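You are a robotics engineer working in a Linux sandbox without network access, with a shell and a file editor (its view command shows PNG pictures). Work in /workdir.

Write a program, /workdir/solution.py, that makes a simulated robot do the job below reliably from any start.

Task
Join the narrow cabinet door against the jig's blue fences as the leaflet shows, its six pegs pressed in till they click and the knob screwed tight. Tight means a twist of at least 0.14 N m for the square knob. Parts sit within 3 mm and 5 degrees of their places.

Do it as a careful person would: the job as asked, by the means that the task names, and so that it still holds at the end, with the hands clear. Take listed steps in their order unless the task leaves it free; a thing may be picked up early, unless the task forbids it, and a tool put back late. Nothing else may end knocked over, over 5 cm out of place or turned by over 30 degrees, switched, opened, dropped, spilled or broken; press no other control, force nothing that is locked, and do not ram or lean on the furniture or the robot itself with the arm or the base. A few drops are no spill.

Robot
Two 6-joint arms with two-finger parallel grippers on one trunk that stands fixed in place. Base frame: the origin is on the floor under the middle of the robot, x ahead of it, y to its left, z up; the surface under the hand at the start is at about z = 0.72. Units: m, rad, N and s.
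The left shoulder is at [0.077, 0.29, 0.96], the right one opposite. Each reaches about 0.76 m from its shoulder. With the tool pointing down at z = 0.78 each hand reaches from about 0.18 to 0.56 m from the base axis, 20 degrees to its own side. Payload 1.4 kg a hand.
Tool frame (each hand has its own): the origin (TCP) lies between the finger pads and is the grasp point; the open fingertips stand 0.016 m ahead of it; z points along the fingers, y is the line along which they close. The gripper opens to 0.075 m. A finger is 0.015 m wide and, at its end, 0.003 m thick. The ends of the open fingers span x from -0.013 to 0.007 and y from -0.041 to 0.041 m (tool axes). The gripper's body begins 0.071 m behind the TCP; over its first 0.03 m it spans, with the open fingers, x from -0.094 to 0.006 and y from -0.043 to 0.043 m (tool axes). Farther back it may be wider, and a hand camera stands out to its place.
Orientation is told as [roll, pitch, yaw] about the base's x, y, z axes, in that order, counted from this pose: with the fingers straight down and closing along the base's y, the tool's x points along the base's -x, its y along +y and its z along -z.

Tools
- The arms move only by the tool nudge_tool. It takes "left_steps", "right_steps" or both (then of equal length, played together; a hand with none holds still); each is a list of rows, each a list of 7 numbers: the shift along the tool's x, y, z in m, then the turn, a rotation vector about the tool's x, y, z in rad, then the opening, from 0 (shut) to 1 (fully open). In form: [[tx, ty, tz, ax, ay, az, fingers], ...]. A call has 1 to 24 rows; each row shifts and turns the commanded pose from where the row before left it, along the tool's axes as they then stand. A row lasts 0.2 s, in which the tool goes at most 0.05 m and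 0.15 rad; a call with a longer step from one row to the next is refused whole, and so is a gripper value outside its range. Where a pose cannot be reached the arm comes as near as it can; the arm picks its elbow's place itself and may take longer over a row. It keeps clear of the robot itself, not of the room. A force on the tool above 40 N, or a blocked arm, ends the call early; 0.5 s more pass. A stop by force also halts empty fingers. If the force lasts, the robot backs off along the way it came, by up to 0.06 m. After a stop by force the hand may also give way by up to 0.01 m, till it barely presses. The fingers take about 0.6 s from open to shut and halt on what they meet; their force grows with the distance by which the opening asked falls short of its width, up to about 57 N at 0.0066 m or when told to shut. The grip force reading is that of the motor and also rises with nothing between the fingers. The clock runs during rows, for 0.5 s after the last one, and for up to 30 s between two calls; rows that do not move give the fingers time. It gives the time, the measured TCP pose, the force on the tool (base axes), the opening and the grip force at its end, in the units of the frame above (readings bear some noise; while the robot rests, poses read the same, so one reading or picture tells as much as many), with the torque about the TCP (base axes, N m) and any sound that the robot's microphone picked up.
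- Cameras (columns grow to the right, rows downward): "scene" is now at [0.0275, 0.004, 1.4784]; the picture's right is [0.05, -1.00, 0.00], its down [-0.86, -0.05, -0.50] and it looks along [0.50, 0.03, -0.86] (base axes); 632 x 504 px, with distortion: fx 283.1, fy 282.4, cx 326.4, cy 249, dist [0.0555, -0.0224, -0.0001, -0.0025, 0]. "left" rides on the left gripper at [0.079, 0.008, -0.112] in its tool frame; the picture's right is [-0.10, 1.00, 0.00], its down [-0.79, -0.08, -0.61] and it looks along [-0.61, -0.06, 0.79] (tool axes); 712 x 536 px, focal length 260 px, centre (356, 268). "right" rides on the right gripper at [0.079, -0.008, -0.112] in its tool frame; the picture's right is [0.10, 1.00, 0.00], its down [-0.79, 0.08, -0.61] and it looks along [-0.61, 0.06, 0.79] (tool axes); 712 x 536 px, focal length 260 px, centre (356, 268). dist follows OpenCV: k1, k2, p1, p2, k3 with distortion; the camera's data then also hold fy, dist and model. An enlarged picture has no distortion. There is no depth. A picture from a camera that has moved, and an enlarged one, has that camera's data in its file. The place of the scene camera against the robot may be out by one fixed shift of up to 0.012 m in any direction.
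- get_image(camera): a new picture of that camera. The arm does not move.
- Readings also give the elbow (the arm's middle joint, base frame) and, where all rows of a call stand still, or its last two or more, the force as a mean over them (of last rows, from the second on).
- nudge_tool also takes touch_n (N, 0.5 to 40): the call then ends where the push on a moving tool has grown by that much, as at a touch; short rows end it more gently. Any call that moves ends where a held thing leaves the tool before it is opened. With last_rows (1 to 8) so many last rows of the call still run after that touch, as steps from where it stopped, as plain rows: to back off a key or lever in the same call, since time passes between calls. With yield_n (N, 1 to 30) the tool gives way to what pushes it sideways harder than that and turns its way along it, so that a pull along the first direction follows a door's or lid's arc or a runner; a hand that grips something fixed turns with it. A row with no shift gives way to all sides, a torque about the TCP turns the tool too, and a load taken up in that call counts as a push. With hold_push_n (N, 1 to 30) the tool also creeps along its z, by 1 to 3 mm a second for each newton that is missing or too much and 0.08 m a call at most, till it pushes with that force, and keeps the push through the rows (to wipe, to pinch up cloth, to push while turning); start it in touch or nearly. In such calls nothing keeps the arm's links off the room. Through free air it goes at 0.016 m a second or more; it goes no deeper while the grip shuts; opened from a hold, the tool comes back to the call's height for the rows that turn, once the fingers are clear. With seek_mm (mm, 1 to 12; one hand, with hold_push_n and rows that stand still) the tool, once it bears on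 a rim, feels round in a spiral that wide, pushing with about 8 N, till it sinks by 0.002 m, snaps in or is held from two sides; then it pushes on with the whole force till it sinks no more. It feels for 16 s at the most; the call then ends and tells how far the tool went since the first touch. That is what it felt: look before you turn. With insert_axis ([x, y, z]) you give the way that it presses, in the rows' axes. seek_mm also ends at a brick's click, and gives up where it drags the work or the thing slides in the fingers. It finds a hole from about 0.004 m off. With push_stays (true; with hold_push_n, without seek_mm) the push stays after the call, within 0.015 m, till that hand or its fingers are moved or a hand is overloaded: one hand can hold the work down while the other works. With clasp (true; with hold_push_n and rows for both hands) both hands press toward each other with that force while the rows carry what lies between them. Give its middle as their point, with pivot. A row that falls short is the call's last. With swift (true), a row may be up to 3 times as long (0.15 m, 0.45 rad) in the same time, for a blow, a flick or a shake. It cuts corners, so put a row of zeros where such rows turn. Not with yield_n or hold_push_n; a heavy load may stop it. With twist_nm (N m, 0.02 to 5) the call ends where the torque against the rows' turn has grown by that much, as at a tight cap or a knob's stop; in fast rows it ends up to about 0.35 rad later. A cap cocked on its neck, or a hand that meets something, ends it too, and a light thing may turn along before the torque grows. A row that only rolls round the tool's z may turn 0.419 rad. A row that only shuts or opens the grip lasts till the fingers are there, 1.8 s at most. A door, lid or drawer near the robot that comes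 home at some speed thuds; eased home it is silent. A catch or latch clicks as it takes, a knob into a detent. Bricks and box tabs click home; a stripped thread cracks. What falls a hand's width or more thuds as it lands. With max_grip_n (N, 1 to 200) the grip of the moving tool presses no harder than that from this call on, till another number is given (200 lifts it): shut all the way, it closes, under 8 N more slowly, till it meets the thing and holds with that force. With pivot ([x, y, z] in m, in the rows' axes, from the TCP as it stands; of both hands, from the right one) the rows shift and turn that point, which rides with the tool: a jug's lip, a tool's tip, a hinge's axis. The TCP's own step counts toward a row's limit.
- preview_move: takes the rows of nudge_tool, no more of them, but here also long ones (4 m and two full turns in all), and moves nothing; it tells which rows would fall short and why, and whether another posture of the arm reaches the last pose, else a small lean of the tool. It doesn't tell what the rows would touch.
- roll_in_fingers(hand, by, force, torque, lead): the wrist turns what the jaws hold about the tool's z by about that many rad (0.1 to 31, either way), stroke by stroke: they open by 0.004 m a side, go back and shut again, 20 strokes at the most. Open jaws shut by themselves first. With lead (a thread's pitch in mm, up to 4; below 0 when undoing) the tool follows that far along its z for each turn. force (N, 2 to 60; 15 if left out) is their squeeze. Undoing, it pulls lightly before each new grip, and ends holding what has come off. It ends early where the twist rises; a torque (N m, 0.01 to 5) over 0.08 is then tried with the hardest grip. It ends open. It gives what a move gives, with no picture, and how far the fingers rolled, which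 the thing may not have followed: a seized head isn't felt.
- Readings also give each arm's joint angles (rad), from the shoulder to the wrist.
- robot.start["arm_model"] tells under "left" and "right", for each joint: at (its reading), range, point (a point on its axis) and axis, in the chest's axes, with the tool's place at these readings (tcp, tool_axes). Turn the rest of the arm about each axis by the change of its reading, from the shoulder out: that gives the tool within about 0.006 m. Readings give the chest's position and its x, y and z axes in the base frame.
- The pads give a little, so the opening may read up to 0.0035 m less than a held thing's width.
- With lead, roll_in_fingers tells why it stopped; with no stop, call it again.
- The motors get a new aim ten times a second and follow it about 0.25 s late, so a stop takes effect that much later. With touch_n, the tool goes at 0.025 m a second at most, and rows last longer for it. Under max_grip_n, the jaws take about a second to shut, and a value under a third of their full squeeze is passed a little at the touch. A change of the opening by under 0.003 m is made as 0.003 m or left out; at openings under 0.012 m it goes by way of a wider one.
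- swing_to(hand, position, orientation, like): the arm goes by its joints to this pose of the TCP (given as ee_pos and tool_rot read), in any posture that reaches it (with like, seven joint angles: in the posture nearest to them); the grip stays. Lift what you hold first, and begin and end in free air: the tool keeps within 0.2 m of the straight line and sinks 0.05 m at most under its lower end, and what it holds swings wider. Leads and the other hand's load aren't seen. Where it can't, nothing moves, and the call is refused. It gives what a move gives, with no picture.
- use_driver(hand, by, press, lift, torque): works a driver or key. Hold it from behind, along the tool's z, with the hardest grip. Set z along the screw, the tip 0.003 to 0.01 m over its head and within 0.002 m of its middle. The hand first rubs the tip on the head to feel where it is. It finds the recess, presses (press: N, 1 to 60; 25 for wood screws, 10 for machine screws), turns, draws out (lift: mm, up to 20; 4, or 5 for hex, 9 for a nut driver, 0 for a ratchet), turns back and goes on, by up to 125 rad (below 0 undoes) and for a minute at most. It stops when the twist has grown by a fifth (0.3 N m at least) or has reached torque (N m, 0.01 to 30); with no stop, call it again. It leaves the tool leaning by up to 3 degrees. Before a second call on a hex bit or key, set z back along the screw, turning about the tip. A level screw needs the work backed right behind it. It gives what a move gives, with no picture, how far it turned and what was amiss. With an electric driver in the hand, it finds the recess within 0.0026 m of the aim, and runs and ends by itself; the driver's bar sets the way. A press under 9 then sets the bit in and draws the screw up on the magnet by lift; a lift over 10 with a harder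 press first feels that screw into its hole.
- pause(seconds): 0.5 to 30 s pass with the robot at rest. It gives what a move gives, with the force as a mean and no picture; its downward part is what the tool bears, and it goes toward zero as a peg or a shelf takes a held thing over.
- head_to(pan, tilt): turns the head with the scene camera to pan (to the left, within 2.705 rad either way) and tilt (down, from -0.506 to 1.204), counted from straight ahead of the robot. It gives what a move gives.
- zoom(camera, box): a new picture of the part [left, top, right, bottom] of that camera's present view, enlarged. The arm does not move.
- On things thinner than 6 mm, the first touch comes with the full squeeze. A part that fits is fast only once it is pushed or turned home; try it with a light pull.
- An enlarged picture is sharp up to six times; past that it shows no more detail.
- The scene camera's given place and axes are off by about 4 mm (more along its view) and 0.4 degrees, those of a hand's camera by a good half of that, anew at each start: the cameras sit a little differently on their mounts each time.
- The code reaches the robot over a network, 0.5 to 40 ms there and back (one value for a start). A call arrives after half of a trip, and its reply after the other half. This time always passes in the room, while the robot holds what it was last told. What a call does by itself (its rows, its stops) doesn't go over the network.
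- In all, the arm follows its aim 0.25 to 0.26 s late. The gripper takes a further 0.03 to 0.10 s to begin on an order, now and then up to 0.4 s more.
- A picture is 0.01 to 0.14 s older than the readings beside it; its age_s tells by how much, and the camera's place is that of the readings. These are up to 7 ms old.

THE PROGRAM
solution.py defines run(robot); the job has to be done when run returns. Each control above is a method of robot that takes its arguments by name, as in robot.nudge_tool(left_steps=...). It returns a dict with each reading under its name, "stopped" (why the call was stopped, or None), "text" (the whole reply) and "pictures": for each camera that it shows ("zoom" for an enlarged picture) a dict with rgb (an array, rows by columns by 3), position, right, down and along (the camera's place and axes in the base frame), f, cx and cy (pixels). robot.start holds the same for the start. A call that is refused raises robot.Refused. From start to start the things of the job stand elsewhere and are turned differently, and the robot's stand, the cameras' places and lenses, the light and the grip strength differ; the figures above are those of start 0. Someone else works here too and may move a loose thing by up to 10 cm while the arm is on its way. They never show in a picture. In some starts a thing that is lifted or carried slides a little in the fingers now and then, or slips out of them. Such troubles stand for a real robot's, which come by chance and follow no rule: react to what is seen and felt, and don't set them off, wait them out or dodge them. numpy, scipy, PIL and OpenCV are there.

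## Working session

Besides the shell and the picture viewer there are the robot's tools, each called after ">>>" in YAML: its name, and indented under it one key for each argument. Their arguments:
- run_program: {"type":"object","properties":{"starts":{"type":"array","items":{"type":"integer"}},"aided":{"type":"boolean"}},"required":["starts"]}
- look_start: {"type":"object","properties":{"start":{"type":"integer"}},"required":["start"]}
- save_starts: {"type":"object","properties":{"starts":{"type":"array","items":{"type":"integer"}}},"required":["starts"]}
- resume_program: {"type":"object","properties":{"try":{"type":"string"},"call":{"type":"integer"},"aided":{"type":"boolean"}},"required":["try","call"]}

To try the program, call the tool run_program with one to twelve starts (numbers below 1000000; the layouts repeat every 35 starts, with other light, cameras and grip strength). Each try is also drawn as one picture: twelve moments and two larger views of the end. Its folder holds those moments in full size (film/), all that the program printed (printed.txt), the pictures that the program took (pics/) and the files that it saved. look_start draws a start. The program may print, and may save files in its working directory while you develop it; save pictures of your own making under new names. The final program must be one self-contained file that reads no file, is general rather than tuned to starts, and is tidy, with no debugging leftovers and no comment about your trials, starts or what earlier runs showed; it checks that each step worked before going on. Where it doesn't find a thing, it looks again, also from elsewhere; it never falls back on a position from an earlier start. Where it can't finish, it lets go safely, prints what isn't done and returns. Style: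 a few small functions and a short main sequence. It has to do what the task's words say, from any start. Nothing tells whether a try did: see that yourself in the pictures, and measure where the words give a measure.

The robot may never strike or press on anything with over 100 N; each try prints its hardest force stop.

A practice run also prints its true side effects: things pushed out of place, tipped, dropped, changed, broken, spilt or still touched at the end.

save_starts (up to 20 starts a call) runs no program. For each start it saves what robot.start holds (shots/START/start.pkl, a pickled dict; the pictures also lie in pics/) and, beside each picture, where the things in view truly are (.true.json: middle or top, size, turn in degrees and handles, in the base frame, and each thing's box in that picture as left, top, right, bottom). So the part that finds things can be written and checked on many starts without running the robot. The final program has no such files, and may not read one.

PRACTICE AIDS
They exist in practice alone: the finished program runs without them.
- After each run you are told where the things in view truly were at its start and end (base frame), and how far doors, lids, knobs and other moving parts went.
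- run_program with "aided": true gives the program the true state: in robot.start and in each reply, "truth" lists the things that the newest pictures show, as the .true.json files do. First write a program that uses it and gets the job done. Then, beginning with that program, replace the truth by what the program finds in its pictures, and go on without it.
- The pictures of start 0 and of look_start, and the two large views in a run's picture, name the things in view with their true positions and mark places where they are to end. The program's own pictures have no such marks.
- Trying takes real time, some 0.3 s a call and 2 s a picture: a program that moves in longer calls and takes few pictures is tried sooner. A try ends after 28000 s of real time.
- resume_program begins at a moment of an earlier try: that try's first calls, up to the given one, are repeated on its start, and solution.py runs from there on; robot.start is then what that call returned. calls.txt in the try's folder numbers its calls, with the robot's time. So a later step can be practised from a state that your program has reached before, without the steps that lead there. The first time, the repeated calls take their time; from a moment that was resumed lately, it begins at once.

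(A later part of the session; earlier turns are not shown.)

```bash
cd /workdir; wc -l src/*.py exp/*.py; ls runs | tail -30
```

```text
   84 src/00_head.py
  115 src/10_shapes.py
  184 src/20_fit.py
  226 src/30_find.py
  265 src/40_arm.py
  225 src/50_bench.py
  302 src/60_carry.py
  131 src/70_frame.py
   85 src/80_pegs.py
   23 src/89_work.py
   39 exp/e1.py
   13 exp/e2.py
   14 exp/e3.py
   10 exp/e4.py
   25 exp/e5.py
   11 exp/e6.py
   14 exp/e7.py
   10 exp/e8.py
   28 exp/e9.py
   70 exp/util.py
 1874 total
012_start0
012_start3
012_start5
012_start8
013_start17
014_start0
014_start20
014_start4
014_start6
015_start4
015_start8
016_start0
016_start4
017_start4
018_start4
019_start0
020_start0
021_start0
021_start4
021_start6
021_start8
022_start0
022_start1
023_start0
023_start17
023_start20
024_start20
025_start20
026_start20
027_start20
```

```bash
cd /workdir; cat src/00_head.py src/10_shapes.py src/20_fit.py
```

```text
"""Join the narrow cabinet door on its jig: frame, six pegs, knob.

The head camera finds the things; the hand cameras, matched against edge models of the things, tell where the
soft arms truly are.  Lengths are in m and angles in rad, except in the shapes, which are given in mm.
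"""
import functools
import itertools
from collections import Counter, namedtuple

import cv2
import numpy as np
from scipy.spatial import ConvexHull
from scipy.spatial.transform import Rotation

TABLE = 0.72
BOARD = TABLE + 0.012
DOOR_TOP = BOARD + 0.019
UP = np.array([0.0, 0.0, 1.0])
FINGERS_DOWN = np.diag([-1.0, 1.0, -1.0])
RANDOM = np.random.default_rng(0)
DEG = np.pi / 180


class Trouble(Exception):
    """A step did not work out."""


# ---------------------------------------------------------------- poses

def turn(vector):
    """The matrix of a rotation vector; like the other functions here, it takes one or many."""
    vector = np.asarray(vector, float)
    return Rotation.from_rotvec(vector.reshape(-1, 3)).as_matrix().reshape(*vector.shape, 3)


def pose(place=(0, 0, 0), axes=np.eye(3)):
    T = np.zeros((*np.broadcast_shapes(np.shape(place)[:-1], np.shape(axes)[:-2]), 4, 4))
    T[..., :3, :3], T[..., :3, 3], T[..., 3, 3] = axes, place, 1
    return T


def flat(x, y, z=0.0, yaw=0.0):
    return pose((x, y, z), turn((0, 0, yaw)))


def inverse(T):
    return np.linalg.inv(T)


def apply(T, points):
    origin = T[:3, 3] if T.ndim == 2 else T[..., None, :3, 3]
    return np.asarray(points, float) @ T[..., :3, :3].swapaxes(-1, -2) + origin


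def shifted(T, by):
    return pose(T[..., :3, 3] + by, T[..., :3, :3])


def twisted(T, twist):
    """T shifted by twist[:3] and turned about its own origin by twist[3:], both in the outer axes."""
    return pose(T[..., :3, 3] + twist[..., :3], turn(twist[..., 3:]) @ T[..., :3, :3])


def twist_to(start, end):
    change = end[..., :3, :3] @ start[..., :3, :3].swapaxes(-1, -2)
    vector = Rotation.from_matrix(change.reshape(-1, 3, 3)).as_rotvec().reshape(change.shape[:-1])
    return np.concatenate([end[..., :3, 3] - start[..., :3, 3], vector], -1)


def heading(T):
    return np.arctan2(T[..., 1, 0], T[..., 0, 0])


def wrap(angle, period=2 * np.pi):
    return (angle + period / 2) % period - period / 2


def norm(v):
    return np.linalg.norm(v, axis=-1)


def tool_axes(yaw, tilt, lean=0.0):
    """Fingers down, then pointed ahead by tilt (the camera sinks), leant sideways and turned to yaw."""
    return turn((0, 0, yaw)) @ turn((lean, 0, 0)) @ turn((0, -tilt, 0)) @ FINGERS_DOWN

# ---------------------------------------------------------------- shapes

def box(x0, x1, y0, y1, z0, z1):
    return np.array(list(itertools.product((x0, x1), (y0, y1), (z0, z1))), float)


def slab(half_x, half_y, z0, z1):
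    return box(-half_x, half_x, -half_y, half_y, z0, z1)


def ring(radius, z, x=0.0, y=0.0, corners=16):
    a = np.linspace(0, 2 * np.pi, corners + 1)
    return np.c_[x + radius * np.cos(a), y + radius * np.sin(a), np.full(len(a), z)]


def lathe(*profile):
    return np.vstack([ring(radius, z, corners=20)[1:] for radius, z in profile])


class Shape:
    """Convex solids and lines drawn on them, with points along every edge that a picture may show."""

    def __init__(self, solids, lines=(), holes=(), step=2.0, floor=-np.inf):
        self.planes, self.holes, edges = [], np.reshape(holes, (-1, 3)) / 1000, []
        for corners in solids:
            hull = ConvexHull(corners)
            self.planes.append(np.unique(hull.equations.round(5), axis=0) * (1, 1, 1, 0.001))
            faces = hull.equations[:, :3]
            for i, k in itertools.product(range(len(faces)), range(3)):
                j = hull.neighbors[i, k]
                if j > i and faces[i] @ faces[j] < 0.9995:
                    edges.append((*corners[np.delete(hull.simplices[i], k)], faces[i], faces[j]))
        for line in [*lines, *(ring(3.3, z, x, y) for x, y, z in holes)]:
            edges += [(a, b, UP, -UP) for a, b in zip(line, line[1:])]
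        samples = []
        for a, b, one, other in edges:
            count = max(1, round(norm(b - a) / step))
            samples += [((a + (b - a) * (k + 0.5) / count) / 1000, (b - a) / norm(b - a), one, other) for k in range(count)]
        samples = np.array(samples)
        self.skin = samples[np.unique((samples[:, 0] * 500 / step).round(), axis=0, return_index=True)[1], 0]
        self.points, self.tangents, self.one, self.other = samples[samples[:, 0, 2] > floor].transpose(1, 0, 2)
        self.gaps = step / 1000 / (np.arange(len(self.points)) * 0.618034 % 1 + 0.001)
        self.creases = (self.one * self.other).sum(1) < 0.85
        self.solids = [corners / 1000 for corners in solids]
        self.radius = norm(self.points).max()
        corners = np.vstack([self.points, *self.solids])
        self.bounds = corners.min(0), corners.max(0)

    def outline(self, eye):
        """Which points lie on a crease or on the silhouette, seen from the eye."""
        rays = eye - self.points
        one, other = (rays * self.one).sum(1) > 0, (rays * self.other).sum(1) > 0
        return (one != other) | (self.creases & one)

    def hides(self, points, eye):
        hidden = np.zeros(len(points), bool)
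        for planes in self.planes:
            near = points @ planes[:, :3].T + planes[:, 3] + 2e-4
            rise = planes[:, :3] @ eye + planes[:, 3] + 2e-4 - near
            t = -near / np.where(np.abs(rise) < 1e-12, 1e-12, rise)
            hidden |= np.where(rise < 0, t, 0).max(1).clip(0) < np.where(rise >= 0, t, 1).min(1).clip(max=1)
        return hidden

    def distance(self, points):
        """A lower bound on how far the points are from the shape; below zero inside."""
        return np.min([(points @ planes[:, :3].T + planes[:, 3]).max(-1) for planes in self.planes], 0)


RAIL_SOLIDS = [slab(23, 20, 0, 19), np.vstack([slab(41.5, 14, 6.2, 12.8), slab(45.2, 10.4, 7.6, 11.4)])]
RAIL_HOLES = [ring(3.3, 12.8, x) for x in (-35, 35)]
LEANING = pose(axes=turn((0, 27 * DEG, 0)))
LEAFLET_LINES = [apply(LEANING, [(0, y, 10), (0, y, 271)]) for y in range(-200, 201, 100)] + [
    apply(LEANING, [(0, -200, z), (0, 200, z)]) for z in (10, 97, 184)]
SHAPES = {
    "leaflet": Shape([apply(LEANING, box(0, 1, -211, 211, 0, 297))], LEAFLET_LINES, step=8),
    "jig": Shape([box(-165, 20, -350, 24, 0, 12), box(0, 20, -350, 24, 12, 24.3), box(-165, 0, 0, 24, 12, 24.3)],
                 [ring(4, 24.3, x, y) for x, y in ((11, 13), (11, -165), (11, -335), (-144.5, 13))], step=4),
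    "stile": Shape([slab(21, 165, 0, 19)], holes=[(-9, y, 19) for y in (-145, 0, 145)], step=3, floor=0),
    "rail": Shape(RAIL_SOLIDS, RAIL_HOLES, floor=0),
    "knob rail": Shape(RAIL_SOLIDS + [lathe((2.4, 19), (2.4, 29.8), (1.4, 31.2))], RAIL_HOLES, floor=0),
    "panel": Shape([slab(22.5, 52, 0, 9), np.vstack([slab(27, 52, 6.3, 12.7), slab(29, 50, 7.8, 11.3)]),
                    np.vstack([slab(19, 47.6, 12.7, 12.7), slab(11.6, 39.7, 18.7, 19)])], floor=0),
    "knob": Shape([slab(14.8, 14.8, 17, 24.8), lathe((10, 0), (10, 2), (5, 5)), lathe((4.5, 5), (4.5, 17))],
                  step=1.5),
    "holder": Shape([slab(45, 66, 0, 18)], holes=[(x, y, 18) for x in (-25, 25) for y in (-46, 0, 46)], step=3, floor=0),
    "peg": Shape([lathe((7, -5), (7, 3.3), (6.2, 4.4), (3, 5)), lathe((1.7, -17), (3, -14.6), (3, -5))], step=1),
}


class Thing:
    def __init__(self, kind, T, shape=None):
        self.kind, self.pose, self.shape = kind, T, shape or SHAPES[kind]
        self.match = 0.0

    @property
    def place(self):
        return self.pose[:3, 3]


FINGER = Shape([np.vstack([box(-6, 6.5, -0.5, 3.8, 16.5, 16.5), box(-24, 7, -0.5, 7, -6, -6)]),
                np.vstack([box(-24, 7, -0.5, 7, -6, -6), box(-75, 8, -0.5, 30, -62, -62)])])
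TIP_OUTLINE = np.array([(6.1, 43.3, -6), (5.5, 40.7, 14.6), (5.5, 39.6, 16), (5.5, 37.5, 14.9), (-5.2, 37.5, 14.5),
                        (-23.2, 37.5, -6)])
OPEN_TIPS = Shape([], [TIP_OUTLINE, TIP_OUTLINE * (1, -1, 1)], step=0.6)
TRUNK = Thing("trunk", np.eye(4), Shape([box(-100, 152, -500, 500, 900, 930)], step=100))
PALM = Shape([box(-96, 9, -62, 62, -200, -56)])


def gripper_things(tool, width):
    """The fingers and the palm, as things that hide others."""
    mirror = np.diag([1.0, -1, 1, 1])
    return [Thing("palm", tool, PALM)] + [Thing("finger", tool @ side @ pose((0, width / 2, 0)), FINGER)
                                          for side in (np.eye(4), mirror)]


# ---------------------------------------------------------------- matching shapes to pictures

def facing_of(normals):
    return np.round(np.arctan2(normals[..., 1], normals[..., 0]) * 8 / np.pi).astype(int) % 8


def gradients(tone):
    """The slope of the colour that changes most, and for eight directions whether it faces about that way."""
    dx, dy = (cv2.Sobel(tone, cv2.CV_32F, *order) / 8 for order in ((1, 0), (0, 1)))
    channel = (dx ** 2 + dy ** 2).argmax(2)[..., None]
    dx, dy = (np.take_along_axis(d, channel, 2)[..., 0] for d in (dx, dy))
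    angle = np.arctan2(dy, dx)
    return dx, dy, [np.abs(wrap(angle - k * np.pi / 8, np.pi)) < 0.36 for k in range(8)]


class Picture:
    def __init__(self, data):
        self.rgb, self.f, self.centre = data["rgb"], data["f"], np.array([data["cx"], data["cy"]])
        self.size = np.array(self.rgb.shape[1::-1])
        self.told = pose(data["position"],
                         Rotation.from_matrix(np.c_[data["right"], data["down"], data["along"]]).as_matrix())
        self.tone = cv2.GaussianBlur(np.log(self.rgb.astype(np.float32) + 40), (0, 0), 0.9)

    def distances(self):
        """For each of eight directions, how many pixels it is to the next edge that faces about that way."""
        dx, dy, facing = gradients(self.tone)
        edges = cv2.Canny(np.int16(dx * 8000), np.int16(dy * 8000), 120, 240, L2gradient=True) > 0
        return np.array([cv2.distanceTransform(np.uint8(~(edges & way)), cv2.DIST_L2, 3) for way in facing])

    def pixels(self, camera, points):
        seen = apply(inverse(camera), points)
        return seen[..., :2] / seen[..., 2:].clip(0.005) * self.f + self.centre

    def within(self, pixels, margin=3):
        return ((pixels > margin) & (pixels < self.size - 1 - margin)).all(-1)

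    def find_edges(self, pixels, normals, reach):
        """How far along its normal each pixel lies from the likeliest edge, and how strong that edge is."""
        steps = np.arange(-reach - 2.0, reach + 3)
        line = pixels[:, None] + normals[:, None] * steps[:, None]
        along = normals[:, None, ::-1] * (1, -1)
        profile = sum(cv2.remap(self.tone, (line + along * k).astype(np.float32), None, cv2.INTER_LINEAR,
                                borderMode=cv2.BORDER_REPLICATE) for k in (-1.5, 0, 1.5)) / 3
        slope = norm(profile[:, 2:] - profile[:, :-2]) / 2
        before, here, after = slope[:, :-2], slope[:, 1:-1], slope[:, 2:]
        merit = np.sqrt(here) * (here > before) * (here >= after) * np.exp(-0.8 * (steps[2:-2] / reach) ** 2)
        best = np.arange(len(pixels)), merit.argmax(1)
        bend = np.minimum(before[best] - 2 * here[best] + after[best], -1e-9)
        return steps[2:-2][best[1]] + ((before[best] - after[best]) / bend / 2).clip(-1, 1), here[best] * (merit[best] > 0)


def spread(*sigmas):
    """A square root of a twist's covariance, without the directions that are fixed."""
    return np.diag(sigmas)[:, np.array(sigmas) > 0]


def sliding(shift, angle):
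    return spread(shift, shift, 0, 0, 0, angle)


FIXED = np.zeros((6, 0))


class Fit:
    """Moves a camera and some things, each within its spread, till their edges lie on those in the pictures.

    The camera sits at `mount` on a carrier; `loose` pairs things with spreads; `cover` only hides edges.
    """

    def __init__(self, pictures, carrier, mount, doubt, loose, cover=()):
        self.pictures, self.mount, self.cover = pictures, mount, list(cover)
        self.things = [thing for thing, _ in loose]
        self.starts = [carrier] + [thing.pose for thing in self.things]
        self.roots = [doubt] + [root for _, root in loose]
        ends = np.cumsum([0] + [root.shape[1] for root in self.roots])
        self.spans = [slice(a, b) for a, b in zip(ends, ends[1:])]
        self.guess = np.zeros(ends[-1])
        self.information = np.eye(ends[-1])
        self.matches, self.overall = [0.0] * len(self.things), 0.0

    def poses(self):
        return [twisted(T, root @ self.guess[span]) for T, root, span in zip(self.starts, self.roots, self.spans)]

    def visible(self):
        carrier, *poses = self.poses()
        eye = (carrier @ self.mount)[:3, 3]
        blockers = [(t.shape, T) for t, T in zip(self.things, poses)] + [(t.shape, t.pose) for t in self.cover]
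        result = []
        for thing, T in zip(self.things, poses):
            chosen = np.flatnonzero(thing.shape.outline(apply(inverse(T), eye)))
            sight = (T[:3, 3] - eye) / norm(T[:3, 3] - eye)
            for shape, at in blockers:
                if norm(np.cross(at[:3, 3] - eye, sight)) < shape.radius + 2 * thing.shape.radius:
                    back = inverse(at)
                    chosen = chosen[~shape.hides(apply(back @ T, thing.shape.points[chosen]), apply(back, eye))]
            result.append(chosen)
        return result

    def project(self, picture, visible):
        """Pixels, normals, sizes of a mm in pixels, owners and derivatives by the guess of the edge points."""
        carrier, *poses = self.poses()
        camera, parts = carrier @ self.mount, []
        for k, (thing, T, chosen) in enumerate(zip(self.things, poses, visible)):
            points = apply(T, thing.shape.points[chosen])
            seen = apply(inverse(camera), points)
            depth = seen[:, 2:].clip(0.005)
            by_place = (camera[:3, :2].T - (seen[:, :2] / depth)[..., None] * camera[:3, 2]) * (picture.f / depth)[..., None]
            tangents = np.einsum("nij,nj->ni", by_place, thing.shape.tangents[chosen] @ T[:3, :3].T)
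            slope = np.zeros((len(points), 2, len(self.guess)))
            for index, origin, sign in ((0, carrier, -1), (k + 1, T, 1)):
                by_turn = np.cross((points - origin[:3, 3])[:, None], by_place)
                slope[..., self.spans[index]] = sign * np.concatenate([by_place, by_turn], 2) @ self.roots[index]
            pixels = picture.pixels(camera, points)
            keep = picture.within(pixels) & (seen[:, 2] > 0.02) & (norm(tangents) * thing.shape.gaps[chosen] > 3)
            normals = tangents[:, ::-1] * (1, -1) / norm(tangents).clip(1e-9)[:, None]
            parts.append([a[keep] for a in (pixels, normals, picture.f / depth[:, 0] / 1000, np.full(len(keep), k), slope)])
        return [np.concatenate(column) for column in zip(*parts)]

    def search(self, tries=1000):
        """Annealed random search over the whole spread, in the first picture."""
        picture = self.pictures[0]
        pixels, normals, _, owner, slope = self.project(picture, self.visible())
        if len(pixels) < 10:
            return self
        share = np.bincount(owner)[owner] ** -0.5
        some = RANDOM.choice(len(pixels), min(300, len(pixels)), replace=False, p=share / share.sum())
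        pixels, normals, slope = pixels[some], normals[some], slope[some]
        facing, distances = facing_of(normals), picture.distances
        across = np.einsum("ni,nik->nk", normals, slope)
        stiffness = across.T @ across / len(across)
        guesses = RANDOM.normal(size=(tries, len(self.guess))) * 1.3
        guesses[0] = self.guess
        for blur in np.geomspace(max(3.0, np.trace(stiffness) ** 0.5 / 2.5), 2, 9):
            moved = pixels + ((guesses - self.guess) @ slope.reshape(-1, len(self.guess)).T).reshape(tries, -1, 2)
            column, row = moved.clip(0, picture.size - 1).round().astype(int).transpose(2, 0, 1)
            closeness = np.exp(-0.5 * (distances[facing, row, column] / blur) ** 2).mean(1)
            score = 70 * closeness - 0.5 * (guesses ** 2).sum(1)
            best = guesses[score.argmax()]
            odds = np.exp((score - score.max()) / 2.5)
            step = np.linalg.cholesky(np.linalg.inv(4 * np.eye(len(best)) + 1.5 * stiffness / blur ** 2))
            guesses = guesses[RANDOM.choice(tries, tries, p=odds / odds.sum())] + RANDOM.normal(size=guesses.shape) @ step.T
            guesses[0] = best
        self.guess = best
        return self

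    def refine(self, reaches=(7, 5, 4, 3, 3)):
        """Robust least squares on the nearest edges; also tells how much of each thing lies on an edge."""
        for count, reach in enumerate(reaches):
            if count % 2 == 0:
                visible = self.visible()
            rows = []
            for picture in self.pictures:
                pixels, normals, scale, owner, slope = self.project(picture, visible)
                if len(pixels):
                    offset, strength = picture.find_edges(pixels, normals, reach)
                    rows.append((offset, strength, np.hypot(0.5, 0.15 * scale), owner, np.einsum("ni,nik->nk", normals, slope)))
            if not rows:
                return self
            offset, strength, noise, owner, slope = (np.concatenate(column) for column in zip(*rows))
            trust = ((strength - 0.012) / 0.025).clip(0, 1)
            change = np.zeros_like(self.guess)
            for _ in range(4):
                miss = offset - slope @ change
                weight = trust / (noise ** 2 + miss ** 2 * (3 / reach) ** 2) / 6
                self.information = np.eye(len(change)) + slope.T @ (slope * weight[:, None])
                change = np.linalg.solve(self.information, slope.T @ (weight * offset) - self.guess)
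            self.guess = self.guess + change
        on_edge = (strength > 0.018) & (np.abs(offset - slope @ change) < 2 * noise)
        self.matches = [on_edge[owner == k].sum() / max(20, (owner == k).sum()) for k in range(len(self.things))]
        self.overall = on_edge.sum() / max(60, len(on_edge))
        return self

    def keep(self):
        """Gives the things their fitted poses and returns the carrier's."""
        carrier, *poses = self.poses()
        for thing, T, match in zip(self.things, poses, self.matches):
            thing.pose, thing.match = T, match
        return carrier

    def kept(self):
        self.keep()
        return self.things[0]
```

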